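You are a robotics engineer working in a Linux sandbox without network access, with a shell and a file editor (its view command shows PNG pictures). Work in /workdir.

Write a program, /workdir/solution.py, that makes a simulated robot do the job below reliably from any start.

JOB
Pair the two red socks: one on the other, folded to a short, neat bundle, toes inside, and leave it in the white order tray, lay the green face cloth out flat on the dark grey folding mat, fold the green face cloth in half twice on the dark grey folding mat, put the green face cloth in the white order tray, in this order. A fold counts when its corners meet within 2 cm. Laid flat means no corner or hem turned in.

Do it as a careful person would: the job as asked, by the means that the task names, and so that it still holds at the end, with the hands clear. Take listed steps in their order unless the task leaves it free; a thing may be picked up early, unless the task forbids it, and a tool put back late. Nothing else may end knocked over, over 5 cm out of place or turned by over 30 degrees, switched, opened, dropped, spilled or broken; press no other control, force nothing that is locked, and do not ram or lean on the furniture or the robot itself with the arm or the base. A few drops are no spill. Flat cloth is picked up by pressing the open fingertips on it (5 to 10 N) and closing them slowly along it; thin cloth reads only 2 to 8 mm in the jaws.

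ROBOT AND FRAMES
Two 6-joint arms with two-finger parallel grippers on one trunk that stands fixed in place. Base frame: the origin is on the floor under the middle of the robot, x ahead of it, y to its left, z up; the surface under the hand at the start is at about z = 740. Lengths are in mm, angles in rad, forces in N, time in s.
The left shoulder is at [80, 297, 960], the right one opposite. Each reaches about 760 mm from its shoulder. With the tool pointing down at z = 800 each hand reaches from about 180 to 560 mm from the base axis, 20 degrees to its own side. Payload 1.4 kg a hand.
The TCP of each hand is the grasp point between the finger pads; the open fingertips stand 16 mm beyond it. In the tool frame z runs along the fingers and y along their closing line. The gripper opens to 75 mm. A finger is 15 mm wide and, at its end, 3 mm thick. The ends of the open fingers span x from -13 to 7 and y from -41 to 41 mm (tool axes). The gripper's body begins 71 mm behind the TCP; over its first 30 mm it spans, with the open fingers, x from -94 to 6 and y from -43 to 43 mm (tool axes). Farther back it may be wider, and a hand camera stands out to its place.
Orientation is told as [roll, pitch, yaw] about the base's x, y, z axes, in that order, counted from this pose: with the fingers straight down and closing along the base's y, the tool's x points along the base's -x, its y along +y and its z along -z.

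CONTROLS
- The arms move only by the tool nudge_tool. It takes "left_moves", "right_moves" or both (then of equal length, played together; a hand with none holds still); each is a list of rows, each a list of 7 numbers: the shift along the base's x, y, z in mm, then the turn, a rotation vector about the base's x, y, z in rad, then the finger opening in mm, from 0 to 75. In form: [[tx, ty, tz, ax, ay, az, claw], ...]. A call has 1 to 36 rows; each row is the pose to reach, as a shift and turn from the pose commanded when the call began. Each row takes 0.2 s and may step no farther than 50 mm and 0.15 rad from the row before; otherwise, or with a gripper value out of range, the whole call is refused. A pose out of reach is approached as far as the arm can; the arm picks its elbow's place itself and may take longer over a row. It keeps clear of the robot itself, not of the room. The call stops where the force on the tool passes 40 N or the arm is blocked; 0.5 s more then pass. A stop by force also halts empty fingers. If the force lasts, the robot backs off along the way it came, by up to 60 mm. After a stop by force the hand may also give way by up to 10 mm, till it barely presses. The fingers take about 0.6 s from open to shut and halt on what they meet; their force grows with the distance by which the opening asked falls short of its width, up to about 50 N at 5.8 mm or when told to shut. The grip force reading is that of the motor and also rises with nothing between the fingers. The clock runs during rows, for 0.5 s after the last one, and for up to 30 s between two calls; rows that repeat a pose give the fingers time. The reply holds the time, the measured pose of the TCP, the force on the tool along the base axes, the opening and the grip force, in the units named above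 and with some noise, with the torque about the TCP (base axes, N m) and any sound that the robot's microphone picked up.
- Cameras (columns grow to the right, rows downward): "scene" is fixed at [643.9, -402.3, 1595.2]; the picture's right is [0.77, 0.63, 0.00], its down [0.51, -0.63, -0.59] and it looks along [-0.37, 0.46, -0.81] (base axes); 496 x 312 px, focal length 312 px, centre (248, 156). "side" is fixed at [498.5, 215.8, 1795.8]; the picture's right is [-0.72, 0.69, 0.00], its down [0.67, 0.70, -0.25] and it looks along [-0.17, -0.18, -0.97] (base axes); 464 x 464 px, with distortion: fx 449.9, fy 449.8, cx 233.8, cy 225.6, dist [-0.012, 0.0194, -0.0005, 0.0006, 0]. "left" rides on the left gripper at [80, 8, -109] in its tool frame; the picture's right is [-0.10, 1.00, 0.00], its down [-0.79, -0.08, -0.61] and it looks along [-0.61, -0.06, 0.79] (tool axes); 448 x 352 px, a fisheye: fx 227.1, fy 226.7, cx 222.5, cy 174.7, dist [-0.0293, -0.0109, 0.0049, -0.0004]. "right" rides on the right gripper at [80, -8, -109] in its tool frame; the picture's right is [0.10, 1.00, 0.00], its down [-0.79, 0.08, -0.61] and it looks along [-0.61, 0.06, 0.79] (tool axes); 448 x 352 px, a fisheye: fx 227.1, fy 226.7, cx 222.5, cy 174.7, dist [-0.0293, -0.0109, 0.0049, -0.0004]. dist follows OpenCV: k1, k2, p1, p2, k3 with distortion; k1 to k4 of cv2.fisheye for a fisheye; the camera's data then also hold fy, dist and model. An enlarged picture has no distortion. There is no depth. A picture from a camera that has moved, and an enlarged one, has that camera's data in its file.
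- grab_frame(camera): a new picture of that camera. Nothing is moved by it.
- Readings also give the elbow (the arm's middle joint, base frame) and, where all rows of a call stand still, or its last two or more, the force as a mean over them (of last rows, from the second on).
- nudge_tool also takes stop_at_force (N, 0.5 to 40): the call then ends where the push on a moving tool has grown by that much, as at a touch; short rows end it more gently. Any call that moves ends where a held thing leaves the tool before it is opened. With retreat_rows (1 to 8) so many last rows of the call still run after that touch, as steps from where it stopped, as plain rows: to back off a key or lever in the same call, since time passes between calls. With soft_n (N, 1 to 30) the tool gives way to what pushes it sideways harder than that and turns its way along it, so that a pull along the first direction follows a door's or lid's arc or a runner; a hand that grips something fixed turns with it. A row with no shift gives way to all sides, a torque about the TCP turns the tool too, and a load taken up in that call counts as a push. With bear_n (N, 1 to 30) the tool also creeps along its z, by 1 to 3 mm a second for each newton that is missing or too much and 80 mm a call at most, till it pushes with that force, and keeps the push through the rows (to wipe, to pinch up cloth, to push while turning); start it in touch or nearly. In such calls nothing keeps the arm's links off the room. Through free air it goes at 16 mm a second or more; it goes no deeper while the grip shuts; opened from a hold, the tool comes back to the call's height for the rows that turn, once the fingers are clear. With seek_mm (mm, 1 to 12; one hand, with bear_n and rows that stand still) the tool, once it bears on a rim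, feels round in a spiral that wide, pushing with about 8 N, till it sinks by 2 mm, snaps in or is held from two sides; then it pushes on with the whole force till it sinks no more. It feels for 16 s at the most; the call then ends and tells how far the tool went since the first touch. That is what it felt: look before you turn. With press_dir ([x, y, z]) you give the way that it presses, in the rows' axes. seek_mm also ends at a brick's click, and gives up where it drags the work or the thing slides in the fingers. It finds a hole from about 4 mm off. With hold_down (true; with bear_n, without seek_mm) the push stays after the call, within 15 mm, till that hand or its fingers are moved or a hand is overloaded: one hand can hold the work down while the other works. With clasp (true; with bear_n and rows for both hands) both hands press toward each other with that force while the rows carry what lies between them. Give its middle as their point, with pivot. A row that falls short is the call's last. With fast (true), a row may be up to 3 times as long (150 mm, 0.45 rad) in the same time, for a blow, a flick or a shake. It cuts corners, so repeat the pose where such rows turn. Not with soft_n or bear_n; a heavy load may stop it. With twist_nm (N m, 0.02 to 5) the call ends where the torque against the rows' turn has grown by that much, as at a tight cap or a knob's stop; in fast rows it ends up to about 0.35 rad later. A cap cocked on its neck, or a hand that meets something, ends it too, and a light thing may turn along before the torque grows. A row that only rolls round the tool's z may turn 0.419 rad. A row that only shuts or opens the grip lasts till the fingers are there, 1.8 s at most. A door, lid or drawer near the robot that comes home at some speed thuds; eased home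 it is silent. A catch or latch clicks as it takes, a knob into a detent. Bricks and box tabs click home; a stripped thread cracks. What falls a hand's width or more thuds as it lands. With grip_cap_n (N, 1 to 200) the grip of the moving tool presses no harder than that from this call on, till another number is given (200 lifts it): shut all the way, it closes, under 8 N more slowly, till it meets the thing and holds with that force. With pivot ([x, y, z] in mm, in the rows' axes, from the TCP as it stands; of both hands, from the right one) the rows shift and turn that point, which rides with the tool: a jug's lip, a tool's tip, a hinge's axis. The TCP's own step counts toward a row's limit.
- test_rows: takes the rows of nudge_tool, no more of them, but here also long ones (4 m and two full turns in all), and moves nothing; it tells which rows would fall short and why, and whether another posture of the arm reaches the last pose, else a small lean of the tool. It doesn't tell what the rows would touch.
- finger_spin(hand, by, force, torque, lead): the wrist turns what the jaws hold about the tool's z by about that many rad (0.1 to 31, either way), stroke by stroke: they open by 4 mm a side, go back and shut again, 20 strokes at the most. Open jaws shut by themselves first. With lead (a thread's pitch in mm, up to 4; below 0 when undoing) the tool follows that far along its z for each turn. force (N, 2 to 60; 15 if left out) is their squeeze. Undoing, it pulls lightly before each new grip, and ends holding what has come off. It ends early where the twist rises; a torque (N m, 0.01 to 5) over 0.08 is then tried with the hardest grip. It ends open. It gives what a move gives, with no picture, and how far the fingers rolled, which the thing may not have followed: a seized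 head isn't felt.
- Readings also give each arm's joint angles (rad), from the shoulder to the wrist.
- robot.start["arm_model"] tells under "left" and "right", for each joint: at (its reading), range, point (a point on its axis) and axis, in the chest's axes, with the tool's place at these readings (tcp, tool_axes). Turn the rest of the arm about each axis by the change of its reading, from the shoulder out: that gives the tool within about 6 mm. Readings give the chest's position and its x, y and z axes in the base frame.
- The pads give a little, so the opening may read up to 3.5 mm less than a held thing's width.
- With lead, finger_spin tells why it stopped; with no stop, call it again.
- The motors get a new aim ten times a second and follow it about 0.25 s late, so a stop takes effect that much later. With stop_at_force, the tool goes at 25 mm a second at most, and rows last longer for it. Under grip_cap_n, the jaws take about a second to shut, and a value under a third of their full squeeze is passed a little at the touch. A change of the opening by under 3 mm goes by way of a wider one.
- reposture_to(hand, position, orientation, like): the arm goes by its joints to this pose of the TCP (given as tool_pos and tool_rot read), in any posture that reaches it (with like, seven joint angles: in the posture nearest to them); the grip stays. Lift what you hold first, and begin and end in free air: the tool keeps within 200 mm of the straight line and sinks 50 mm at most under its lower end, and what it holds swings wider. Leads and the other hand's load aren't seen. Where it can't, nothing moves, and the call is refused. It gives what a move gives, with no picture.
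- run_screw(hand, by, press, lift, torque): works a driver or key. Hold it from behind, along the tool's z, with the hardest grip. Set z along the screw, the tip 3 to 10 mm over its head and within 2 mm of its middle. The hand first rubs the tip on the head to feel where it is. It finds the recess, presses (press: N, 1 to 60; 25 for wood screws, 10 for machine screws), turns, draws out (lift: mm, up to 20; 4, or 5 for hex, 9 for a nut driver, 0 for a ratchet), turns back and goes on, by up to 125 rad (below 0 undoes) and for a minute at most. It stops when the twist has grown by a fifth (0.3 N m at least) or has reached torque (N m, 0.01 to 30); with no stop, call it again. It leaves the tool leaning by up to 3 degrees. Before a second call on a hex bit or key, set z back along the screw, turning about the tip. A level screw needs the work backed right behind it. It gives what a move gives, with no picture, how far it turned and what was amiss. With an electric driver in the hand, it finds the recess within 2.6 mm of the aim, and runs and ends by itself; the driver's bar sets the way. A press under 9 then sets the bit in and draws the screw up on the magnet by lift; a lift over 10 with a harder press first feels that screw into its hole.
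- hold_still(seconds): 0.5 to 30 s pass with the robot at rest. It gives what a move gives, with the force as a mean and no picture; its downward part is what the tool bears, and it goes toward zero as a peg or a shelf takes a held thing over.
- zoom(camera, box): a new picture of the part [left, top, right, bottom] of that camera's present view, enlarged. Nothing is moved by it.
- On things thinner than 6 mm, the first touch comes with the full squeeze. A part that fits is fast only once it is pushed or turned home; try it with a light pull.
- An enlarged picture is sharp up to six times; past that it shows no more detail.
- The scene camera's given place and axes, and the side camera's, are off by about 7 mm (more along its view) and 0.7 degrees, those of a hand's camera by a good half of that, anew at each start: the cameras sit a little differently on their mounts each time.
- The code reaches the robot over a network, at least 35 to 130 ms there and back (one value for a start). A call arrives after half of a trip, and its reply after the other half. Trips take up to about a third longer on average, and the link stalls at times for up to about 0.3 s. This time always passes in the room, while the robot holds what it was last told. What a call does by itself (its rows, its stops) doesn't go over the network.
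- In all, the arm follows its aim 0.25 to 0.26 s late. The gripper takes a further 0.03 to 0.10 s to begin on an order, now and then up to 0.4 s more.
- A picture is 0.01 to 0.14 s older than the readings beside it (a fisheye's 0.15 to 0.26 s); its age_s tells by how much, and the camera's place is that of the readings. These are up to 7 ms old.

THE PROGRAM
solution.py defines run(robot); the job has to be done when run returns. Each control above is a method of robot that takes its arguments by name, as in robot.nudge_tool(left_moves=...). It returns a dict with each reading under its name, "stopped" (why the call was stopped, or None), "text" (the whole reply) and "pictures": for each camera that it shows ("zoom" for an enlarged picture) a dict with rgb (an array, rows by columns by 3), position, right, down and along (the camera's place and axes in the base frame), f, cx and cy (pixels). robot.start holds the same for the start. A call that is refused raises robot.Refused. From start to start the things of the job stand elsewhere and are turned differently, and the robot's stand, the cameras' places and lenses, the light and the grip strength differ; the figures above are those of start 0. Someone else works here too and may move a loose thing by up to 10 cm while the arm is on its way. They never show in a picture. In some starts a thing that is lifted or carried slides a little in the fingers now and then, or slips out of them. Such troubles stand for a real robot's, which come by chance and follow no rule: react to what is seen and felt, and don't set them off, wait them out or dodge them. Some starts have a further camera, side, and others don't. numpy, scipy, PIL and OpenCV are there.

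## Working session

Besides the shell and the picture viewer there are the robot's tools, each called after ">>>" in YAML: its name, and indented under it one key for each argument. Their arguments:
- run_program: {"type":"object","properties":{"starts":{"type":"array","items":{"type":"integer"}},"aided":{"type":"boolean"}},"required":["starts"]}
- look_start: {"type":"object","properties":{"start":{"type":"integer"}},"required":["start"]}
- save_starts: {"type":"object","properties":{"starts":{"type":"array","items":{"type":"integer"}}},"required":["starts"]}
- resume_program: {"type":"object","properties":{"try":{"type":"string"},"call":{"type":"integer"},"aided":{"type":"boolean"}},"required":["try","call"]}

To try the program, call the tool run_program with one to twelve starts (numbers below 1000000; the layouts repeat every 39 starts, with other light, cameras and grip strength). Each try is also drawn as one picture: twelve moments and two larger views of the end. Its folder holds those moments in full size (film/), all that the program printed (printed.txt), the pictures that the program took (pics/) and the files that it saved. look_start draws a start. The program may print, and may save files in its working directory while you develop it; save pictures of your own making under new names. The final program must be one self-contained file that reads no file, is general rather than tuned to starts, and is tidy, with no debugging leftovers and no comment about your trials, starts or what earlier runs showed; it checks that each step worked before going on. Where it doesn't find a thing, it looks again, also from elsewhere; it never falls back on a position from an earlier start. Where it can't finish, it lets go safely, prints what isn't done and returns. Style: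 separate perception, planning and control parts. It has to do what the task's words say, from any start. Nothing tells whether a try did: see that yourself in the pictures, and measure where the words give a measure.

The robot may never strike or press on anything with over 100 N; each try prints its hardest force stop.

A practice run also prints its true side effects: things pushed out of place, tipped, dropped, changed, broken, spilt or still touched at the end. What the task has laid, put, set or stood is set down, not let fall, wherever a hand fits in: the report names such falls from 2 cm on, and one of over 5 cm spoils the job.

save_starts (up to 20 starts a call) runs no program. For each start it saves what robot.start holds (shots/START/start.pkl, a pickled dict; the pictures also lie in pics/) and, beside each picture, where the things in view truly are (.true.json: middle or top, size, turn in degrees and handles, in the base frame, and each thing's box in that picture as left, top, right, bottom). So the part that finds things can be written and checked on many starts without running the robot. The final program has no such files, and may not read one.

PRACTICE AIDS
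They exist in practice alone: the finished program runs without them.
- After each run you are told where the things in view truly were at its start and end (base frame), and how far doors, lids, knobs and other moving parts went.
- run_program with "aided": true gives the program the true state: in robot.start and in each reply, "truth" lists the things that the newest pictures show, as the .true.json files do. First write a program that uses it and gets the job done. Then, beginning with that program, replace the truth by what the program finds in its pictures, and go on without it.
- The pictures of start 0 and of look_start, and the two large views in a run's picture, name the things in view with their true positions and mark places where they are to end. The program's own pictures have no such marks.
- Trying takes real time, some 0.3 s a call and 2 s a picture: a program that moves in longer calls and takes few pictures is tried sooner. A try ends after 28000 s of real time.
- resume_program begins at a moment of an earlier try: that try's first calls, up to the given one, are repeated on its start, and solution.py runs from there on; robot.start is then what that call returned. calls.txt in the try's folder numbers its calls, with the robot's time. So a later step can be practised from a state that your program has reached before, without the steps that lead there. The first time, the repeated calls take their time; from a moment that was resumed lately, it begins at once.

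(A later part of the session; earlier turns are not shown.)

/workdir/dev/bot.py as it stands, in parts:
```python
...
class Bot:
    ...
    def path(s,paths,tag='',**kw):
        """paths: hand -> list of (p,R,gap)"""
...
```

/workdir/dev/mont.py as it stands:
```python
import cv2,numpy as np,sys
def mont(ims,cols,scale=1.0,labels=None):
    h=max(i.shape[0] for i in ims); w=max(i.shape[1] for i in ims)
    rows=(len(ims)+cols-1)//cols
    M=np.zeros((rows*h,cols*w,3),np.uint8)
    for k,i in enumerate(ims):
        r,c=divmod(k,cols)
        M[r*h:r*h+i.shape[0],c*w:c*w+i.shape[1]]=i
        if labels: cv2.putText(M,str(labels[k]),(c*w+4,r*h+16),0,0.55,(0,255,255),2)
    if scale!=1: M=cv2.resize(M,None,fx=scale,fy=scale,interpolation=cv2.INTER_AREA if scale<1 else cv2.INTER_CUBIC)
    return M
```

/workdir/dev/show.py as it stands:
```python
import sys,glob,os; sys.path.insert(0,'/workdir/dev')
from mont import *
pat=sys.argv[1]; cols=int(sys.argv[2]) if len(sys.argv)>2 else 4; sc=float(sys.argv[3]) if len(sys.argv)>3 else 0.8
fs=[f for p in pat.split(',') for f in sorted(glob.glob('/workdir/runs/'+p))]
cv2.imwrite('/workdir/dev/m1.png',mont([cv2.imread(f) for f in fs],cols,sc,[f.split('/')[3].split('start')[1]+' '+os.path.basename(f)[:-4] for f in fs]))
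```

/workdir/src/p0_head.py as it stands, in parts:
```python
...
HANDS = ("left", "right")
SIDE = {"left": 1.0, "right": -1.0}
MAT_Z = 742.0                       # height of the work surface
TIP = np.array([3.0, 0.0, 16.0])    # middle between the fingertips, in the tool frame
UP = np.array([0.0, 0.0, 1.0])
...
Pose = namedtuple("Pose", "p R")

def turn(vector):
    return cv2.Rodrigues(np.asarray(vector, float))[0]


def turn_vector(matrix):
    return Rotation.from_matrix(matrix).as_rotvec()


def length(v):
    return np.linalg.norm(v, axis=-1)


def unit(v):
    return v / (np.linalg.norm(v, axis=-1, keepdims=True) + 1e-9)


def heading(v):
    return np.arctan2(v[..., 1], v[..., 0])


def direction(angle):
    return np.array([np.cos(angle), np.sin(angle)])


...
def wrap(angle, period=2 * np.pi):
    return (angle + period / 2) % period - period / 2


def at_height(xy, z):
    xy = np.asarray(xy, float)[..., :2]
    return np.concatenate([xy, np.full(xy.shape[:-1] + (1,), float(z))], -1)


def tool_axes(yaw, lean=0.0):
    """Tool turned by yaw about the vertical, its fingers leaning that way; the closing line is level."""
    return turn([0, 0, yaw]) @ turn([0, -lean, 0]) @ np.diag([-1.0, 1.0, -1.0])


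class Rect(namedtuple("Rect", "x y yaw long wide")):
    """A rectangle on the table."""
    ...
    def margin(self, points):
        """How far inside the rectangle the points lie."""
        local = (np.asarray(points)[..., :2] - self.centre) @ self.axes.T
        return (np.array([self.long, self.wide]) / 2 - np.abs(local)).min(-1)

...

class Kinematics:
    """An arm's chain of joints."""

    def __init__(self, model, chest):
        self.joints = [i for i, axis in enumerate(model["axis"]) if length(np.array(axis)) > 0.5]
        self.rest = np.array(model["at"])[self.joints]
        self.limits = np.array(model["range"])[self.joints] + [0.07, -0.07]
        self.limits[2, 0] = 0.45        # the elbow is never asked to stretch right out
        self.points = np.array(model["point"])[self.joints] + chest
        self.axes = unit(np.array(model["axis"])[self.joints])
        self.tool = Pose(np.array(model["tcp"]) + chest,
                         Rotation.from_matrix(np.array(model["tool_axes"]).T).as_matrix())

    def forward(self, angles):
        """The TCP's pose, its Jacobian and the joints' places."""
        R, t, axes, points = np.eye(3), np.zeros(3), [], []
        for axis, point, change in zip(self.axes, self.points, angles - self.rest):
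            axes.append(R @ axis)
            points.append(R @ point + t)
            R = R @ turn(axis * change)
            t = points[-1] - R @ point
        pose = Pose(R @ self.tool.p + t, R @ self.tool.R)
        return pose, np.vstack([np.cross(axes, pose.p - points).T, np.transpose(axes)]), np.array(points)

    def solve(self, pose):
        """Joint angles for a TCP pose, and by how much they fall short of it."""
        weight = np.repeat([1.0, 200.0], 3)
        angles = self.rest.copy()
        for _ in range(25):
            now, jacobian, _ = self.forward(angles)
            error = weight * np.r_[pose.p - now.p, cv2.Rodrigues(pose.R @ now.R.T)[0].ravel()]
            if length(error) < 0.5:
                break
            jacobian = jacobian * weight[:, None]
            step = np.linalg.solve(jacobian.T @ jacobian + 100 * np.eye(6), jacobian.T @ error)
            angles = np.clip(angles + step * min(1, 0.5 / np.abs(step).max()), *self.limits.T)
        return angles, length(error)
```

View /workdir/dev/m2.png

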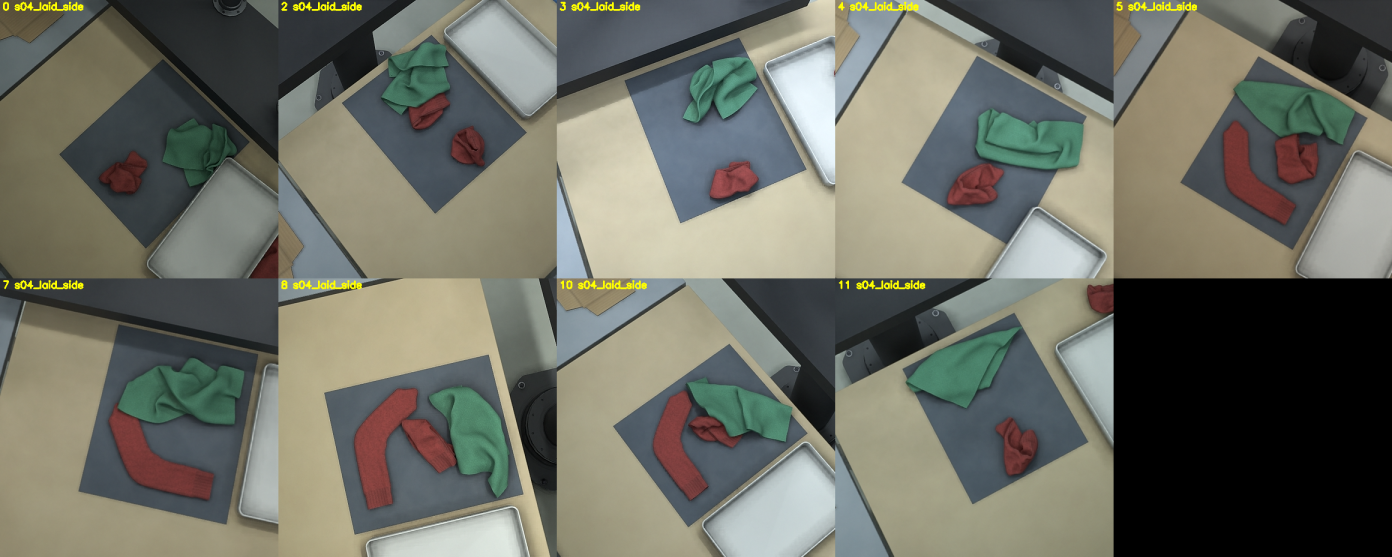

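View /workdir/dev/m1.png

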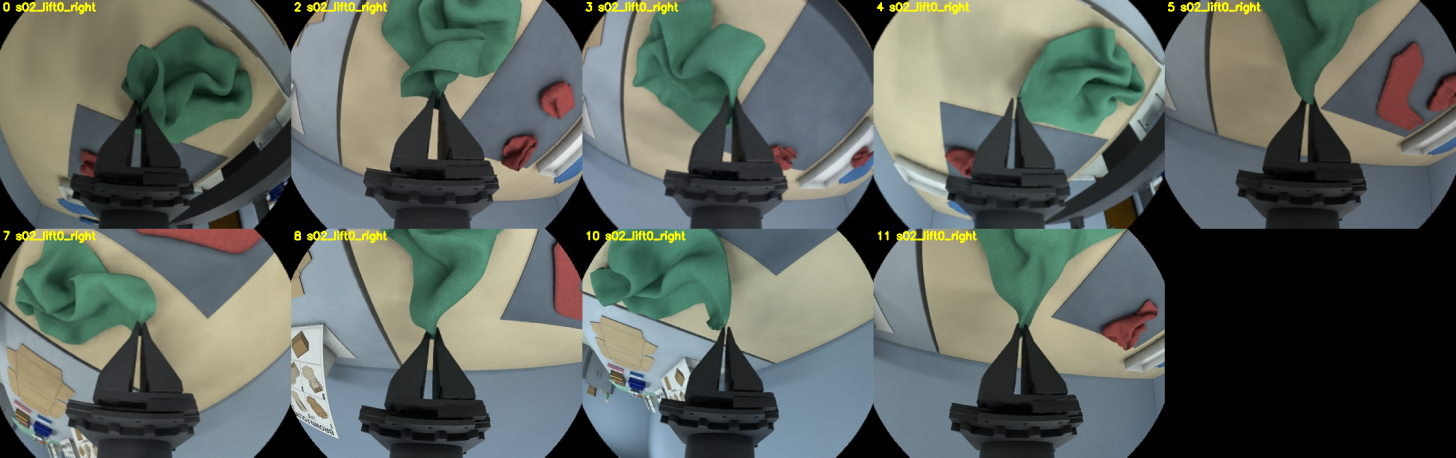

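```bash
cd /workdir && for s in 4 5 7 8 10 11; do grep "name" runs/008_start$s/log.txt | sed -n '2p' | python3 -c "
import sys,numpy as np,ast
c=np.array(ast.literal_eval(sys.stdin.read())['corners']); print($s,c.astype(int).tolist(),np.linalg.norm(c-np.roll(c,1,0),axis=1).round(),np.linalg.norm(c[:2]-c[2:],axis=1).round())"; done; python3 - <<'E'
import pickle
st=pickle.load(open('/workdir/shots/0/start.pkl','rb'))
import numpy as np
np.set_printoptions(precision=3,suppress=True)
for h in ('left','right'):
    m=st['arm_model'][h]
    for k in ('at','range','point','axis','tcp'): print(h,k,m[k])
E
```

```text
4 [[355, -36, 887], [395, -35, 883], [435, 60, 862], [364, 83, 897]] [120.  40. 105.  82.] [127. 123.]
5 [[394, 15, 878], [404, -106, 788], [477, -97, 833], [415, 30, 885]] [ 27. 151.  86. 151.] [146. 167.]
7 [[274, 87, 901], [310, -40, 801], [395, 1, 803], [340, 80, 869]] [ 74. 166.  94. 117.] [178. 141.]
8 [[410, -113, 784], [471, -128, 839], [481, 11, 938], [429, 0, 899]] [162.  83. 171.  66.] [210. 147.]
10 [[376, -106, 750], [436, -142, 807], [485, -2, 880], [388, -11, 885]] [166.  90. 165.  98.] [199. 160.]
11 [[329, 31, 835], [399, -23, 891], [455, 27, 914], [351, 94, 786]] [ 83. 105.  79. 178.] [149. 164.]
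left at [0.16546, 0.32184, 0.0, 1.54898, 1.27147, 1.57045, 0.15778]
left range [[-2.58309, 3.01942], [-1.53589, 2.05949], [0.0, 0.0], [0.03491, 3.05433], [-1.53589, 1.53589], [0.03491, 3.10669], [-2.05949, 2.05949]]
left point [[60.0, 300.0, -40.9], [79.7, 296.7, 0.0], [79.7, 296.7, 0.0], [162.1, 282.9, 250.4], [410.4, 241.5, 235.3], [449.4, 235.0, 161.3], [410.4, 241.5, 126.0]]
left axis [[0.0, 0.0, -1.0], [0.1646, 0.9864, 0.0], [0.0, 0.0, 0.0], [0.1646, 0.9864, 0.0], [0.1646, 0.9864, 0.0], [0.9864, -0.1646, -0.0007], [0.0007, 0.0002, 1.0]]
left tcp [366.3, 241.8, -4.9]
right at [0.77091, 0.29706, 0.0, 1.58232, 1.26292, 1.58162, 0.75904]
right range [[-2.58309, 3.01942], [-1.53589, 2.05949], [0.0, 0.0], [0.03491, 3.05433], [-1.53589, 1.53589], [0.03491, 3.10669], [-2.05949, 2.05949]]
right point [[60.0, -300.0, -40.9], [74.3, -286.0, 0.0], [74.3, -286.0, 0.0], [129.7, -232.2, 252.4], [310.2, -56.8, 235.2], [338.5, -29.4, 161.2], [310.5, -57.2, 125.9]]
right axis [[0.0, 0.0, 1.0], [-0.6968, 0.7172, 0.0], [0.0, 0.0, 0.0], [-0.6968, 0.7172, 0.0], [-0.6968, 0.7172, 0.0], [-0.7172, -0.6968, 0.0008], [0.007, -0.0083, -0.9999]]
right tcp [267.4, -58.8, -5.4]
```

```bash
cd /workdir && python3 - <<'E'
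import re
s=open('src/p0_head.py').read()
i=s.index('class Kinematics:')
s=s[:i]+'''class Kinematics:
    """An arm: a swing, three pitch joints, a sideways wrist joint and a roll. Poses may be stacked."""

    def __init__(self, model, chest):
        used = [i for i, axis in enumerate(model["axis"]) if length(np.array(axis)) > 0.5]
        points = np.array(model["point"])[used] + chest
        R = Rotation.from_matrix(np.array(model["tool_axes"]).T).as_matrix()
        knuckle = points[5] + R[:, 2] * ((points[4] - points[5]) @ R[:, 2])
        self.base = at_height(points[0], points[1, 2])
        self.shoulder = length(points[1] - self.base)
        self.links = length(np.diff([*points[1:4], knuckle], axis=0))
        self.knuckle = R.T @ (knuckle - model["tcp"] - chest)
        rest = self._bends(np.array([*points[1:4], knuckle]), unit(points[1] - self.base))
        self.limits = (np.array(model["range"]) - np.array(model["at"])[:, None])[used[1:4]] + rest[:, None]
        self.limits[1, 0] = 0.2         # the elbow is never asked to stretch right out
        self.most_roll = model["range"][used[5]][1]

    @staticmethod
    def _bends(joints, out):
        links = np.diff(joints, axis=-2)
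        return wrap(np.diff(np.arctan2(-links[..., 2], dot(links, out[..., None, :])), axis=-1, prepend=0))

    def solve(self, tool):
        """The places of shoulder, elbow, wrist and knuckle, and the least angle left to a joint's limit."""
        knuckle, fingers = tool.p + tool.R @ self.knuckle, tool.R[..., 2]
        out = unit((knuckle - self.base) * [1, 1, 0])
        across = np.cross(UP, out)
        link = unit(fingers - dot(fingers, across)[..., None] * across)
        shoulder, wrist = self.base + self.shoulder * out, knuckle - self.links[2] * link
        span, way = length(wrist - shoulder)[..., None], unit(wrist - shoulder)
        along = (span ** 2 + self.links[0] ** 2 - self.links[1] ** 2) / (2 * span)
        elbow = shoulder + along * way + np.sqrt(np.maximum(self.links[0] ** 2 - along ** 2, 0)) * np.cross(way, across)
        joints = np.stack([shoulder, elbow, wrist, knuckle], -2)
        bends = self._bends(joints, out)
        roll = np.arccos(np.clip(dot(np.cross(across, link), tool.R[..., 0]), -1, 1))
        slack = np.minimum(bends - self.limits[:, 0], self.limits[:, 1] - bends).min(-1)
        return joints, np.minimum(slack, self.most_roll - roll)

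    def jacobian(self, tool):
        joints = self.solve(tool)[0]
        across = unit(np.cross(UP, joints[0] - self.base))
        axes = np.array([UP, across, across, across, unit(np.cross(across, tool.R[:, 2])), tool.R[:, 2]])
        return np.vstack([np.cross(axes, tool.p - np.array([self.base, *joints, joints[3]])).T, axes.T])
'''
s=s.replace('''def unit(v):''','''def dot(a, b):
    return (a * b).sum(-1)


def unit(v):''')
s=s.replace('''def turn(vector):
    return cv2.Rodrigues(np.asarray(vector, float))[0]
''','''def turn(vector):
    vector = np.asarray(vector, float)
    if vector.ndim == 1:
        return cv2.Rodrigues(vector)[0]
    return Rotation.from_rotvec(vector.reshape(-1, 3)).as_matrix().reshape(vector.shape + (3,))
''')
s=s.replace('''    return np.array([np.cos(angle), np.sin(angle)])''','''    return np.stack([np.cos(angle), np.sin(angle)], -1)''')
s=s.replace('''    return turn([0, 0, yaw]) @ turn([0, -lean, 0]) @ np.diag([-1.0, 1.0, -1.0])''','''    return turn(np.multiply.outer(yaw, UP)) @ turn(np.multiply.outer(lean, [0, -1, 0])) @ np.diag([-1.0, 1.0, -1.0])''')
open('dev/old_p0.py','w').write(open('src/p0_head.py').read())
open('src/p0_head.py','w').write(s)
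E
cat > /tmp/t.py <<'E'
import sys,pickle; sys.path.insert(0,'/workdir/dev'); sys.path.insert(0,'/workdir/src')
import old_p0 as O, p0_head as N, numpy as np
np.set_printoptions(precision=2,suppress=True,linewidth=150)
st=pickle.load(open('/workdir/shots/0/start.pkl','rb')); ch=np.array(st['chest position'])
rng=np.random.default_rng(0)
for h in N.HANDS:
    o=O.Kinematics(st['arm_model'][h],ch); n=N.Kinematics(st['arm_model'][h],ch)
    print(n.links,n.knuckle,n.limits,n.most_roll)
    for k in range(5):
        q=o.rest+rng.normal(0,.3,6); pose,J,pts=o.forward(q); j,s=n.solve(N.Pose(*pose))
        print(np.abs(j[:3]-pts[1:4]).max(),s,(np.minimum(q-o.limits[:,0],o.limits[:,1]-q)+.07).min(),np.abs(np.abs(J)-np.abs(n.jacobian(N.Pose(*pose)))).max())
print(n.solve(N.Pose(np.zeros((4,5,3))+[400,0,760],N.tool_axes(np.zeros((4,5)),np.linspace(0,.4,5))))[1])
E
python3 /tmp/t.py
cat > solution.py <<'E'
import sys; sys.path.insert(0,'/workdir/dev'); sys.path.insert(0,'/workdir/src')
from p0_head import *
import pickle
def run(robot):
    st=robot.start; rng=np.random.default_rng(1); out=[]
    K={h:Kinematics(st['arm_model'][h],np.array(st['chest position'])) for h in HANDS}
    now={h:Pose(np.array(st[h+'_tool_pos']),Rotation.from_euler('xyz',st[h+'_tool_rot']).as_matrix()@tool_axes(0)) for h in HANDS}
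    row=lambda h,q:np.r_[q.p-now[h].p,turn_vector(q.R@now[h].R.T),30].tolist()
    park={h:Pose(np.array([330,480*SIDE[h],940.]),tool_axes(0.3*SIDE[h],.1)) for h in HANDS}
    n=0
    while n<150:
        h='left'; y=rng.uniform(-250,520); z=rng.choice([758,758,800,860,940,1000]); p=np.array([340,y,z]); yaw=heading(np.array([180,y-300]))+rng.uniform(-1.5,1.5); lean=rng.uniform(-.1,.6)
        R=tool_axes(yaw,lean); L=[Pose(p-[6*k,0,0],R) for k in range(33)]
        if min(K[h].solve(q)[1] for q in L[:25])<.03: continue
        n+=1
        rows={'left':[Pose(np.array([400,y*.5+100,950.]),tool_axes(yaw*.5,.3))]+L,'right':[park['right']]*34}
        r=robot.test_rows(**{h+'_moves':[row(h,q) for q in rows[h]] for h in rows}); out.append(('body',rows,r['text']))
    n=0
    while n<300:
        c=np.array([rng.uniform(330,450),rng.uniform(-200,200),rng.choice([758,758,830,900])]); w=np.r_[direction(np.pi/2+rng.uniform(-1.7,1.7)),0]
        R={h:tool_axes(heading(c[:2]-K[h].base[:2])+rng.uniform(-1,1),rng.uniform(0,.6)) for h in HANDS}
        rows={h:[Pose(c+SIDE[h]*w*(140-4*k),R[h]) for k in range(33)] for h in HANDS}
        if min(K[h].solve(q)[1] for h in HANDS for q in rows[h])<.03: continue
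        n+=1
        rows={h:[Pose(np.array([400,250*SIDE[h],930.]),R[h])]+rows[h] for h in HANDS}
        r=robot.test_rows(**{h+'_moves':[row(h,q) for q in rows[h]] for h in rows}); out.append(('pair',rows,r['text']))
    pickle.dump(out,open('probe.pkl','wb'))
E
```

```text
[263.97 252.18  73.97] [ -44.01    0.01 -166.26] [[-3.11  0.49]
 [ 0.2   2.81]
 [-1.3   1.77]] 2.05949
0.07867582900306047 0.23195987586850064 0.23294996485408798 0.06795440286411747
0.07983134887103915 0.6428311263019446 0.6440464413138156 0.06668972879281299
0.09155883893703276 0.482856407602005 0.4841002064110353 0.08129731904728033
0.06916367854464056 -0.14646686629477879 -0.14551904116490594 0.05419735139729909
0.0891468466115839 0.5397365910560405 0.5409376128775256 0.07041867812677083
[263.95 252.27  73.97] [ -44.02   -0.02 -166.34] [[-3.11  0.49]
 [ 0.2   2.81]
 [-1.3   1.78]] 2.05949
0.09207634213083793 0.11042437584927534 0.11071632459425768 0.04151641758181768
0.09103075492723178 -0.175264061765386 -0.17505934356622826 0.03643322885379874
0.11025907886389064 0.3668135258246519 0.3671468443609282 0.03652242117185267
0.11526588408503358 0.6351513113174114 0.6354655896846513 0.041020383126173954
0.09943878398522088 0.06392921894684189 0.0641571828111393 0.030814472327975295
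[[0.56 0.71 0.85 0.98 1.11]
 [0.56 0.71 0.85 0.98 1.11]
 [0.56 0.71 0.85 0.98 1.11]
 [0.56 0.71 0.85 0.98 1.11]]
```

>>> run_program:
  starts: [12]
  aided: true

```text
start 12: the program ran to its end; ended at 42 s after 450 calls; force stops 0; side effects: none; picture: runs/009_start12/film.png
truly, at the start (base frame, mm): white order tray top [500.0, 415.0, 744.0], turned 90.0 degrees; red sock middle [437.0, 130.0, 746.0]; red sock middle [587.0, 110.0, 746.0]; green face cloth middle [494.0, -138.0, 759.0]; dark grey folding mat top [500.0, 130.0, 742.0], turned 90.0 degrees; white order tray middle [500.0, 415.0, 760.0], turned -90.0 degrees
truly, at the end (base frame, mm): white order tray top [500.0, 415.0, 744.0], turned 90.0 degrees; red sock middle [437.0, 130.0, 746.0]; red sock middle [587.0, 110.0, 746.0]; green face cloth middle [494.0, -138.0, 759.0]; dark grey folding mat top [500.0, 130.0, 742.0], turned 90.0 degrees; white order tray middle [500.0, 415.0, 760.0], turned -90.0 degrees
```

```bash
cd /workdir && cat > /tmp/t.py <<'E'
import sys,pickle,re,collections; sys.path.insert(0,'/workdir/src')
from p0_head import *
out=pickle.load(open('/workdir/runs/009_start12/probe.pkl','rb'))
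for i in (0,1,2,150,151,152): print(out[i][2][:500].replace('\n',' | ')); print()
print(collections.Counter(re.sub(r'[\d.]+','#',m) for o in out for m in re.findall(r'\(row \d+: ([^;)]*)',o[2])))
E
python3 /tmp/t.py
```

```text
every row is in reach

every row is in reach

left hand would fall short: row 26, 27, 28, 29, 30, 31, 32, 33, 34 (row 26: the arm would meet the robot's body; short by 7.0 mm and 0.0 rad; no clear posture reaches the last pose from here)

left hand would fall short: row 2 (row 2: the arm would meet the other arm; short by 26.0 mm and 0.0 rad; no clear posture reaches the last pose from here) | right hand would fall short: row 2 (row 2: the arm would meet the other arm; short by 10.0 mm and 0.0 rad; another posture of the arm reaches the last pose)

right hand would fall short: row 26 (row 26: the arm would meet the other arm; short by 4.0 mm and 0.0 rad; another posture of the arm reaches the last pose)

every row is in reach

Counter({"the arm would meet the robot's body": 158, 'the arm would meet the other arm': 74, 'joint # at its end (# is at the shoulder': 2})
```

```bash
cd /workdir && cat > /tmp/t.py <<'E'
import sys,pickle,re,collections; sys.path.insert(0,'/workdir/src')
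from p0_head import *
np.set_printoptions(precision=0,suppress=True,linewidth=170)
out=pickle.load(open('/workdir/runs/009_start12/probe.pkl','rb'))
st=pickle.load(open('/workdir/shots/12/start.pkl','rb'))
K={h:Kinematics(st['arm_model'][h],np.array(st['chest position'])) for h in HANDS}
B=[];P=[]
for kind,rows,text in out:
    m=[(int(a),b) for a,b in re.findall(r'\(row (\d+): ([^;)]*)',text)]
    first=min(m) if m else (99,'')
    (B if kind=='body' else P).append((rows,first))
print('pair',collections.Counter((min(f[0],3),f[1][-10:]) if f[0]<99 else 'free' for r,f in P))
T=[]
for rows,(k,why) in B:
    q=rows['left'][min(k,34)-1]; cam=q.p+q.R@[80,8,-109]; j=K['left'].solve(q)[0]
    if 2<k<99: T.append(np.r_[q.p,cam,j[3],np.degrees(heading(-q.R[:,0]))])
T=np.array(T); print(len(T)); print(T[np.argsort(T[:,2]*1000+T[:,1])][::3])
E
python3 /tmp/t.py
```

```text
pair Counter({'free': 188, (3, ' other arm'): 55, (2, "bot's body"): 53, (2, ' other arm'): 4})
106
[[ 262. -202.  758.  183. -108.  816.  234. -173.  925.  -46.]
 [ 256. -129.  758.  174.  -85.  857.  278. -138.  928.  -23.]
 [ 262.  -87.  758.  315.  -21.  864.  241. -118.  926. -124.]
 [ 232.  -44.  758.  260.   74.  818.  238.   -8.  926. -100.]
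 [ 232.  -28.  758.  264.   84.  827.  237.   -5.  928. -102.]
 [ 220.    2.  758.  228.  117.  829.  220.   23.  929.  -90.]
 [ 250.   33.  758.  311.  113.  848.  245.   25.  930. -123.]
 [ 220.   39.  758.  222.  154.  829.  219.   60.  929.  -87.]
 [ 262.   69.  758.  170.   55.  856.  285.   75.  928.   14.]
 [ 298.  101.  758.  182.   88.  826.  273.   96.  928.   11.]
 [ 268.  138.  758.  181.  230.  805.  228.  175.  921.  -43.]
 [ 286.  163.  758.  186.   86.  807.  247.  129.  922.   41.]
 [ 220.  228.  758.  186.  320.  851.  226.  215.  930.  -65.]
 [ 184.  251.  758.  112.  255.  873.  240.  254.  921.    3.]
 [ 292.  356.  758.  187.  377.  841.  288.  357.  930.   -7.]
 [ 220.  381.  758.  189.  303.  864.  231.  418.  926.   74.]
 [ 166.  409.  758.   98.  393.  874.  222.  429.  919.   20.]
 [ 196.  501.  758.  172.  397.  842.  196.  499.  930.   81.]
 [ 226. -144.  800.  217.  -37.  883.  226. -141.  972.  -81.]
 [ 304.  -34.  800.  183.  -72.  848.  254.  -53.  964.   21.]
 [ 226.   30.  800.  265.  131.  881.  228.   35.  972. -107.]
 [ 226.  167.  800.  225.  286.  864.  224.  198.  969.  -86.]
 [ 226.  204.  800.  272.  309.  873.  233.  222.  971. -110.]
 [ 202.  304.  800.  138.  361.  905.  231.  283.  968.  -36.]
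 [ 262.  363.  800.  176.  277.  858.  236.  333.  967.   49.]
 [ 226.  423.  800.  132.  506.  851.  187.  453.  965.  -37.]
 [ 184. -125.  860.  102.  -70.  953.  196. -132. 1031.  -29.]
 [ 202.  -12.  860.  184.  112.  910.  191.   38. 1024.  -78.]
 [ 202.   59.  860.  207.  181.  918.  201.   99. 1027.  -88.]
 [ 184.   88.  860.  101.  139.  954.  198.   81. 1031.  -27.]
 [ 214.  179.  860.  135.  276.  912.  181.  214. 1025.  -47.]
 [ 178.  197.  860.   97.  169.  965.  210.  211. 1028.   24.]
 [ 172.  395.  860.   64.  388.  941.  166.  394. 1032.    8.]
 [ 172.  336.  940.  145.  434. 1030.  175.  328. 1112.  -70.]
 [ 154.  368.  940.  141.  244.  993.  152.  321. 1106.   87.]
 [ 148.  324. 1000.   81.  223. 1060.  129.  291. 1168.   60.]]
```

```bash
cd /workdir && cat >> /tmp/t.py <<'E'
print('----')
def data(rows,h,k): 
    q=rows[h][k]; return q.p,q.R,K[h].solve(q)[0]
def stack(L): return [np.array(a) for a in zip(*L)]
Bb=stack([data(r,'left',k-1) for r,(k,w) in B if 2<k<99 and 'body' in w]); Bf=stack([data(r,'left',j) for r,(k,w) in B if k>2 for j in range(1,min(k-1,34),3)])
Pb={h:stack([data(r,h,k-1) for r,(k,w) in P if 2<k<99 and 'other' in w]) for h in HANDS}
Pf={h:stack([data(r,h,j) for r,(k,w) in P if k>2 for j in range(min(k-2,33),0,-6)]) for h in HANDS}
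x0=np.array([ -10,-30,30, -40,-95,20,45, -60,-166,55, 85,-112,30, 50,45, 150,905,420,780.])
def spheres(d,x,s):
    p,R,J=d
    loc=np.array([[x[0],0,x[1]],[x[3],x[5],x[4]],[x[3],-x[5],x[4]],[x[7],0,x[8]],[x[10],8*s,x[11]],[(x[10]+x[3])/2,4*s,x[11]]]); r=[x[2],x[6],x[6],x[9],x[12],x[12]]
    c=p[:,None]+np.einsum('nij,kj->nki',R,loc)
    fa=J[:,2,None]+np.linspace(0,1,5)[:,None]*(J[:,1]-J[:,2])[:,None]
    return np.concatenate([c,fa],1),np.array(r+[x[13]]+[x[14]]*4)
def body(d,x):
    c,r=spheres(d,x,1); o=np.maximum(np.stack([c[...,0]-x[15],np.abs(c[...,1])-x[17],np.maximum(c[...,2]-x[16],x[18]-c[...,2])],-1),0)
    return (length(o)-r)[:,:6].min(1)
def pair(d,x):
    a,r=spheres(d['left'],x,1); b,_=spheres(d['right'],x,-1)
    return (length(a[:,:,None]-b[:,None])-r[:,None]-r).min((1,2))
def res(x):
    a,b=body(Bb,x),pair(Pb,x)
    return np.r_[a*(1+2*(a>0)),b*(1+2*(b>0)),np.minimum(body(Bf,x),0)*.3,np.minimum(pair(Pf,x),0)*.3,(x-x0)/4]
x=least_squares(res,x0,loss='soft_l1',f_scale=10).x
print(x); pc=lambda a:np.percentile(a,[0,5,25,50,75,95,100])
print(pc(body(Bb,x)),pc(pair(Pb,x)),pc(body(Bf,x)),pc(pair(Pf,x)))
i=np.argsort(-body(Bb,x))[:6]; print(np.c_[body(Bb,x)[i],Bb[0][i],Bb[0][i]+Bb[1][i]@[80,8,-109]])
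i=np.argsort(body(Bf,x))[:6]; print(np.c_[body(Bf,x)[i],Bf[0][i],Bf[0][i]+Bf[1][i]@[80,8,-109]])
E
python3 /tmp/t.py | sed -n '/----/,$p'
```

```text
----
[  34.  -45.    1.  -77. -147.   52.   17. -142. -151.   22.  117. -159.    0.   13.   58.  165. 1007.  487.  780.]
[-22. -15.  -2.  -0.  -0.   1.  16.] [-25. -20.  -8.   0.   4.  15.  23.] [-22.  -1.   6.  34.  71. 119. 189.] [-86. -20.  -3.  14.  59. 122. 160.]
[[  16.  238.   79.  758.  300.  190.  806.]
 [   8.  220.  381.  758.  189.  303.  864.]
 [   3.  160.  230.  940.  191.  348.  999.]
 [   3.  256.  -17.  758.  317.   61.  851.]
 [   2.  202.   59.  860.  207.  181.  918.]
 [   1.  196.  418.  940.  122.  322. 1001.]]
[[ -22.  268.  -89.  800.  350.  -47.  899.]
 [ -17.  232.  439.  800.  276.  351.  894.]
 [ -17.  214.  -63.  860.  242.    7.  973.]
 [ -17.  232.  -63.  860.  260.    7.  973.]
 [ -11.  232. -112.  860.  314.  -77.  962.]
 [ -11.  214. -112.  860.  296.  -77.  962.]]
```

```bash
cd /workdir && python3 dev/show.py "008*t[03578]/s*lift0_scene.png,008*t1[01]/s*lift0_scene.png,007*t[02]/s*mid1*.png" 3 0.95
```

```text
(no output)
```

View /workdir/dev/m1.png

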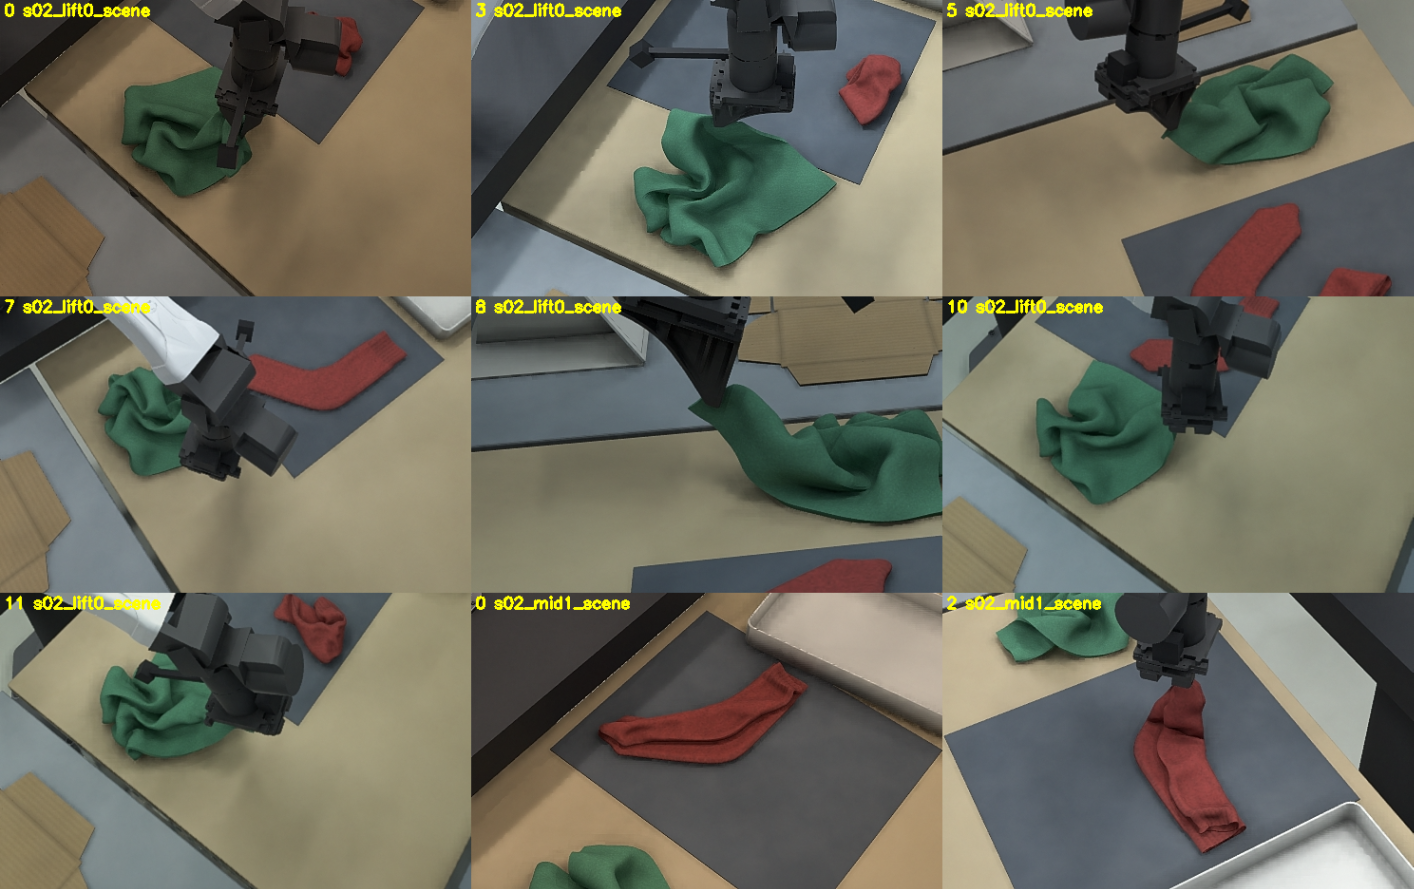

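```bash
cd /workdir && python3 - <<'E'
s=open('/tmp/t.py').read()
s=s[:s.index("x0=np.array")]+'''
x0=np.array([ -10,-30,25, -44,-85,22,35, 0,-166,45, 88,-118,20, 50,45, 150,905,450,780., 70,45])
def spheres(d,x,s):
    p,R,J=d
    loc=np.array([[x[0],0,x[1]],[x[3]+22,x[5],x[4]],[x[3]+22,-x[5],x[4]],[x[3]-22,x[5],x[4]],[x[3]-22,-x[5],x[4]],[-44,0,-140],[x[10],8*s,x[11]],[30,4*s,x[11]]]); r=[x[2]]+[x[6]]*4+[x[9],x[12],x[12]]
    c=p[:,None]+np.einsum('nij,kj->nki',R,loc)
    across=unit(np.cross(UP,J[:,0]-[60,300*s,0])); a5=unit(np.cross(R[:,:,2],across))
    fa=J[:,2,None]+np.linspace(0,1,5)[:,None]*(J[:,1]-J[:,2])[:,None]
    return np.concatenate([c,(J[:,3]+a5*x[19])[:,None],fa],1),np.array(r+[x[20],x[13]]+[x[14]]*4)
def body(d,x):
    c,r=spheres(d,x,1); o=np.maximum(np.stack([c[...,0]-x[15],np.abs(c[...,1])-x[17],np.maximum(c[...,2]-x[16],x[18]-c[...,2])],-1),0)
    return (length(o)-r)[:,:10].min(1)
def pair(d,x):
    a,r=spheres(d['left'],x,1); b,_=spheres(d['right'],x,-1)
    return (length(a[:,:,None]-b[:,None])-r[:,None]-r).min((1,2))
def res(x):
    a,b=body(Bb,x),pair(Pb,x)
    return np.r_[a*(1+2*(a>0)),b*(1+2*(b>0)),np.minimum(body(Bf,x),0)*.3,np.minimum(pair(Pf,x),0)*.3,(x-x0)/2]
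pc=lambda a:np.percentile(a,[0,5,25,50,75,95,100])
for x in (x0,least_squares(res,x0).x):
    print(x); print(pc(body(Bb,x)),pc(pair(Pb,x)),pc(body(Bf,x)),pc(pair(Pf,x)))
i=np.argsort(-body(Bb,x))[:8]; print(np.c_[body(Bb,x)[i],Bb[0][i],Bb[0][i]+Bb[1][i]@[80,8,-109],Bb[2][i,2],Bb[2][i,1]])
i=np.argsort(body(Bf,x))[:6]; print(np.c_[body(Bf,x)[i],Bf[0][i],Bf[0][i]+Bf[1][i]@[80,8,-109]])
'''
open('/tmp/t.py','w').write(s)
E
python3 /tmp/t.py | sed -n '/----/,$p'
```

```text
----
[ -10.  -30.   25.  -44.  -85.   22.   35.    0. -166.   45.   88. -118.   20.   50.   45.  150.  905.  450.  780.   70.   45.]
[-20. -20.  -2.   6.  17.  41.  54.] [-61. -41. -30. -26. -18.  -6.   1.] [-20.  -3.  41.  74. 112. 163. 209.] [-93. -70. -47.   5.  65. 127. 172.]
[   1.   -9.   13.  -51.  -84.   48.   12.   -0. -166.   12.  101. -129.    1.   33.   37.  173.  937.  442.  780.  106.   23.]
[-13. -12.  -5.  -1.  -1.   0.   9.] [-21. -16. -10.  -4.   2.  10.  14.] [-12.  -1.  14.  51.  83. 133. 177.] [-58. -23.  -4.  19.  74. 137. 186.]
[[   9.  196.  418.  940.  122.  322. 1001.  151.  369. 1175.  -50.  216. 1171.]
 [   8.  196.  461.  758.  101.  498.  848.  200.  454. 1004.  110.  355. 1218.]
 [   3.  238.   79.  758.  300.  190.  806.  252.  136.  994.  147.  225. 1206.]
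 [   0.  196.  279.  860.  111.  350.  938.  166.  288. 1103.  -75.  315. 1173.]
 [   0.  202.  196.  860.  221.  301.  944.  194.  204. 1105.    8.  338. 1210.]
 [   0.  196.   65.  860.  283.  145.  926.  212.   91. 1103.   82.  270. 1223.]
 [  -0.  196.  193.  860.  124.  121.  949.  199.  199. 1106.   14.  333. 1212.]
 [  -0.  256.  -17.  758.  317.   61.  851.  246.  -22. 1003.  151.  143. 1169.]]
[[-12. 178. 395. 860.  70. 388. 941.]
 [-12. 232.  30. 800. 271. 131. 881.]
 [-12. 232.  74. 800. 294. 168. 876.]
 [-11. 232. 204. 800. 278. 309. 873.]
 [ -8. 214. -63. 860. 242.   7. 973.]
 [ -8. 232. -63. 860. 260.   7. 973.]]
```

```bash
cd /workdir && python3 - <<'E'
s=open('src/p0_head.py').read()
s=s.replace('''    def __init__(self, model, chest):
        used =''','''    # Balls that cover the fingers, the gripper and its camera (tool frame), then the wrist and the forearm.
    GRIPPER = np.array([[-6, 0, -20], [-22, 30, -88], [-22, -30, -88], [-68, 30, -88], [-68, -30, -88],
                        [-44, 0, -140], [35, 0, -125], [92, 0, -122]])
    RADII = np.array([24, 27, 27, 27, 27, 32, 15, 20, 36, 38, 40, 40, 40, 40])

    def __init__(self, model, chest):
        used =''')
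s+='''
    def balls(self, tool):
        joints = self.solve(tool)[0]
        shoulder, elbow, wrist, knuckle = np.moveaxis(joints, -2, 0)
        motor = knuckle + 85 * unit(np.cross(tool.R[..., 2], np.cross(UP, shoulder - self.base)))
        arm = np.stack([motor] + [wrist + share * (elbow - wrist) for share in np.linspace(0, 1, 5)], -2)
        return np.concatenate([tool.p[..., None, :] + self.GRIPPER @ np.swapaxes(tool.R, -1, -2), arm], -2)
'''
s=s.replace('''def tool_axes(''','''def tool_at(tip):
    """The TCP's pose for a pose of the fingertips."""
    return Pose(tip.p - tip.R @ TIP, tip.R)


def tool_axes(''')
open('src/p0_head.py','w').write(s)
E
cat > src/p4_plan.py <<'E'


# ======================================================================================
# Planning: where the hands can go
# ======================================================================================

YAWS = np.radians(np.arange(-180, 180, 5.0))
LEANS = np.arange(-0.21, 0.71, 0.07)

Grip = namedtuple("Grip", "p yaw lean")


def tip_pose(grip):
    return Pose(np.asarray(grip.p, float), tool_axes(grip.yaw, grip.lean))


def closing_along(way, weight):
    """A cost for each yaw that favours a closing line along the way."""
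    return weight * wrap(YAWS + np.pi / 2 - heading(way), np.pi) ** 2


class Space:
    """Finds poses that the arms reach, clear of the robot, of each other, of the bench and of the tray."""

    def __init__(self, chains):
        self.chains = chains
        self.tray = None

    def _off_robot(self, balls):
        """Distance from the beam that carries the arms and from the shoulders on it."""
        x, y, z = np.moveaxis(balls[..., :10, :], -1, 0)
        beam = length(np.maximum(np.stack([x - 158, np.abs(y) - 450, z - 935], -1), 0))
        shoulder = length(np.stack([x - 60, np.abs(y) - 300, z - 960], -1)) - 80
        return (np.minimum(beam, shoulder) - Kinematics.RADII[:10]).min(-1)

    def _off_bench(self, balls):
        balls, radii = balls[..., 1:9, :], Kinematics.RADII[1:9]
        floor = MAT_Z if self.tray is None else MAT_Z + TRAY_HEIGHT * (self.tray.margin(balls) > -radii - 10)
        return (balls[..., 2] - radii - floor).min(-1)

    def eased(self, hand, tool):
        """The pose itself or, where the arm cannot take it, one close by."""
        chain = self.chains[hand]
        inward = unit((chain.base - tool.p) * [1, 1, 0])
        tilts = turn(np.multiply.outer(np.arange(0, 1.3, 0.02), np.cross(UP, inward))) @ tool.R
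        points = tool.p + (tool.R - tilts) @ TIP
        for pull in range(0, 200, 5):
            fits = chain.solve(Pose(points + pull * inward, tilts))[1] > 0.03
            if fits.any():
                tool = Pose(points[fits.argmax()] + pull * inward, tilts[fits.argmax()])
                break
        for _ in range(20):
            lack = -self._off_robot(chain.balls(tool))
            if lack < 1:
                break
            tool = Pose(tool.p + [lack, 0, 0], tool.R)
        return tool

    def costs(self, hand, point):
        """The cost of touching the point, for each yaw and lean; infinite where it cannot be done."""
        chain, R = self.chains[hand], tool_axes(YAWS[:, None] + 0 * LEANS, LEANS + 0 * YAWS[:, None])
        tool = tool_at(Pose(np.asarray(point, float), R))
        slack = np.minimum(*(chain.solve(Pose(tool.p + lift * UP, R))[1] for lift in (-12, 25)))
        balls = chain.balls(tool)
        room = np.minimum(self._off_robot(balls), self._off_bench(balls) - 10)
        cost = (LEANS - 0.1) ** 2 + 0.3 * np.exp(-np.maximum(slack, 0) / 0.12) + 0.3 * np.exp(-np.maximum(room, 0) / 12)
        return np.where((slack > 0.07) & (room > 0), cost, np.inf)

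    def hold(self, points, wishes):
        """The best Grips at the points, given a cost for each yaw of each hand, and their cost."""
        options = {}
        for hand, point in points.items():
            cost = self.costs(hand, point) + wishes[hand][:, None]
            best = np.argsort(cost, axis=None)[:120 if len(points) > 1 else 1]
            yaws, leans = np.unravel_index(best, cost.shape)
            options[hand] = (cost[yaws, leans], Grip(point, YAWS[yaws], LEANS[leans]))
        total = next(iter(options.values()))[0]
        if len(points) > 1:
            left, right = (self.chains[hand].balls(tool_at(tip_pose(options[hand][1]))) for hand in points)
            apart = np.array([(length(one[:, None, None] - right) - Kinematics.RADII[:, None, None]
                               - Kinematics.RADII).min((0, 2)) for one in left])
            total = np.add.outer(*(cost for cost, _ in options.values()))
            total = np.where(apart > 0, total + 0.6 * np.exp(-np.maximum(apart, 0) / 15), np.inf)
        chosen = np.unravel_index(total.argmin(), total.shape)
        return {hand: Grip(grip.p, grip.yaw[k], grip.lean[k])
                for (hand, (_, grip)), k in zip(options.items(), chosen)}, total.min()

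    def carry(self, picks, places, wishes, twist=0.0, stiffness=3.0):
        """Grips for taking something at the picks and setting it, turned by twist, at the places."""
        wrung = stiffness * (YAWS - YAWS[:, None] - twist) ** 2
        ahead = {hand: (self.costs(hand, places[hand]).min(1) + wrung).min(1) for hand in picks}
        first, cost = self.hold(picks, {hand: wishes[hand] + ahead[hand] for hand in picks})
        last, more = self.hold(places, {hand: stiffness * (YAWS - first[hand].yaw - twist) ** 2 for hand in picks})
        return first, last, cost + more
E
python3 - <<'E'
s=open('/workdir/src/p0_head.py').read()
s=s.replace('''TIP = np.array''','''TRAY_HEIGHT = 40.0
TIP = np.array''',1)
open('/workdir/src/p0_head.py','w').write(s)
E
cat src/p0_head.py src/p4_plan.py > /tmp/w.py; cat > /tmp/t2.py <<'E'
import sys,pickle,re,time,json; sys.path.insert(0,'/tmp')
from w import *
np.set_printoptions(precision=0,suppress=True,linewidth=170)
out=pickle.load(open('/workdir/runs/009_start12/probe.pkl','rb'))
st=pickle.load(open('/workdir/shots/12/start.pkl','rb'))
K={h:Kinematics(st['arm_model'][h],np.array(st['chest position'])) for h in HANDS}; S=Space(K)
a=[];b=[]
for kind,rows,text in out:
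    m=[(int(a),b) for a,b in re.findall(r'\(row (\d+): ([^;)]*)',text)]
    k,w=min(m) if m else (99,'')
    if 2<k<99:
        B={h:K[h].balls(rows[h][k-1]) for h in HANDS}
        if 'body' in w: a.append(S._off_robot(B['left']))
        if 'other' in w: b.append((length(B['left'][:,None]-B['right'])-Kinematics.RADII-Kinematics.RADII[:,None]).min())
pc=lambda a:np.percentile(a,[0,5,25,50,75,95,100]); print(pc(a),pc(b))
L=290; d=lambda g:' '.join(f"{h[0]}({np.degrees(v.yaw):4.0f},{np.degrees(v.lean):3.0f})" for h,v in g.items())
for mx in (350,425,500):
  for my in (-70,30,130):
    S.tray=Rect(mx,my+285,0,340,210); x0=np.clip(300,mx-185,mx+185-L); P=lambda x,y:np.array([x,y,742.])
    t=time.time()
    r=S.carry({h:P(x0+L-15,my+SIDE[h]*130) for h in HANDS},{h:P(x0+15,my+SIDE[h]*130) for h in HANDS},{h:closing_along(np.array([0,1.]),.5) for h in HANDS})
    o=f'{mx} {my} f1 {d(r[0])} {d(r[1])} {r[2]:.1f}'
    for far in HANDS:
        X={h:x0+(130 if h==far else 15) for h in HANDS}
        r=S.carry({h:P(X[h],my+130) for h in HANDS},{h:P(X[h],my-130) for h in HANDS},{h:closing_along(np.array([1,0.]),.5) for h in HANDS})
        o+=f' | {d(r[0])} {d(r[1])} {r[2]:.1f}'
    print(o,round(time.time()-t,1))
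print(np.array([json.load(open(f'/workdir/shots/{s}/pics/000_scene.json'))['position'] for s in range(0,39,2)]).T)
E
python3 /tmp/t2.py
```

```text
Traceback (most recent call last):
  File "/tmp/t2.py", line 4, in <module>
    out=pickle.load(open('/workdir/runs/009_start12/probe.pkl','rb'))
ModuleNotFoundError: No module named 'p0_head'
```

```bash
cd /workdir && PYTHONPATH=src python3 /tmp/t2.py
```

```text
Traceback (most recent call last):
  File "/tmp/t2.py", line 2, in <module>
    from w import *
  File "/tmp/w.py", line 8, in <module>
    import cv2
ModuleNotFoundError: No module named 'cv2'
```

```bash
cd /workdir && PYTHONPATH=$PYTHONPATH:src python3 /tmp/t2.py
```

```text
[-35. -21. -18.  -7.   4.  15.  22.] [-50. -33. -23. -20. -11.   2.   5.]
350 -70 f1 l(   0, 12) r(   0,  8) l(   0, -8) r(   0,-12) 0.6 | l( -70,  0) r(  95, 16) l( -70, 28) r( 105, -4) 1.2 | l( -95,  4) r( -60, -8) l( -95, 16) r( -60, -4) 0.6 0.7
350 30 f1 l(   0,  8) r(   0, 12) l(   0, -8) r(   0,-12) 0.6 | l( -75,  4) r(  95,  8) l( -75, 12) r( 100,  8) 0.7 | l( -95, -8) r( -60,-12) l( -95,  8) r( -60, -4) 0.6 0.7
350 130 f1 l(   0,  8) r(   0, 20) l(   0, -8) r(   0,-12) 0.7 | l( -70, -4) r(  75, 28) l( -70,  0) r(  75, 16) 0.7 | l( -90, 20) r(  85, 40) l( -95, 12) r(  80,  4) 1.5 0.7
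425 -70 f1 l(   0, 24) r(   0, 16) l(   0,  8) r(   0,  4) 0.3 | l( -70,  0) r(  80, 20) l( -75, 36) r(  85, 28) 1.8 | l(-100,  0) r( -65, -4) l(-100, 24) r( -65,  4) 0.8 0.7
425 30 f1 l(   0, 16) r(   0, 20) l(   0,  8) r(   0,  4) 0.2 | l( -70,  0) r(  80, 20) l( -70, 16) r(  75, 36) 1.2 | l(-110, -8) r(  90, 32) l(-115, -8) r(  90,  4) 0.9 0.7
425 130 f1 l(   0, 12) r(  10, 28) l(   0,  8) r(  10,  4) 0.3 | l( -70, -4) r(  75, 32) l( -70,  4) r(  75, 16) 0.9 | l( -90,  4) r(-180,-12) l( -95,  4) r( -80,-12) inf 0.7
500 -70 f1 l(   0, 28) r(   0, 16) l(   0,  8) r(   0,  4) 0.3 | l( -60,  8) r(  90, 16) l( -65, 36) r(  90, 36) 2.0 | l( -95,  0) r( -65, -4) l( -95, 28) r( -65, -8) 0.8 0.7
500 30 f1 l(   0, 20) r(   0, 24) l(   0,  8) r(   0,  4) 0.3 | l( -65,  0) r(  75, 24) l( -65, 20) r(  70, 36) 1.3 | l(-115, -8) r(  80, 32) l(-120, -8) r(  80,  4) 1.0 0.7
500 130 f1 l(   0, 16) r(  10, 32) l(   0,  8) r(  10,  4) 0.4 | l( -70, -4) r(  75, 36) l( -70, 12) r(  75, 12) 1.0 | l( -90,  4) r(-180,-12) l( -95,  4) r( -80, -8) inf 0.7
[[ 644.  694.  600.  663.  531.  711.  857.  726.  563.  820.  613.  619.  595.  671.  766.  738.  712.  697.  789.  627.]
 [-402.  562. -651.  531.  751. -548. 1008. -598.  739. -346.  559.  583.  595.  713. -408. -544.  520. -620. -544. -459.]
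 [1595. 1533. 1422. 1628. 1371. 1574. 1679. 1361. 1367. 1642. 1480. 1649. 1508. 1464. 1634. 1534. 1550. 1375. 1600. 1564.]]
```

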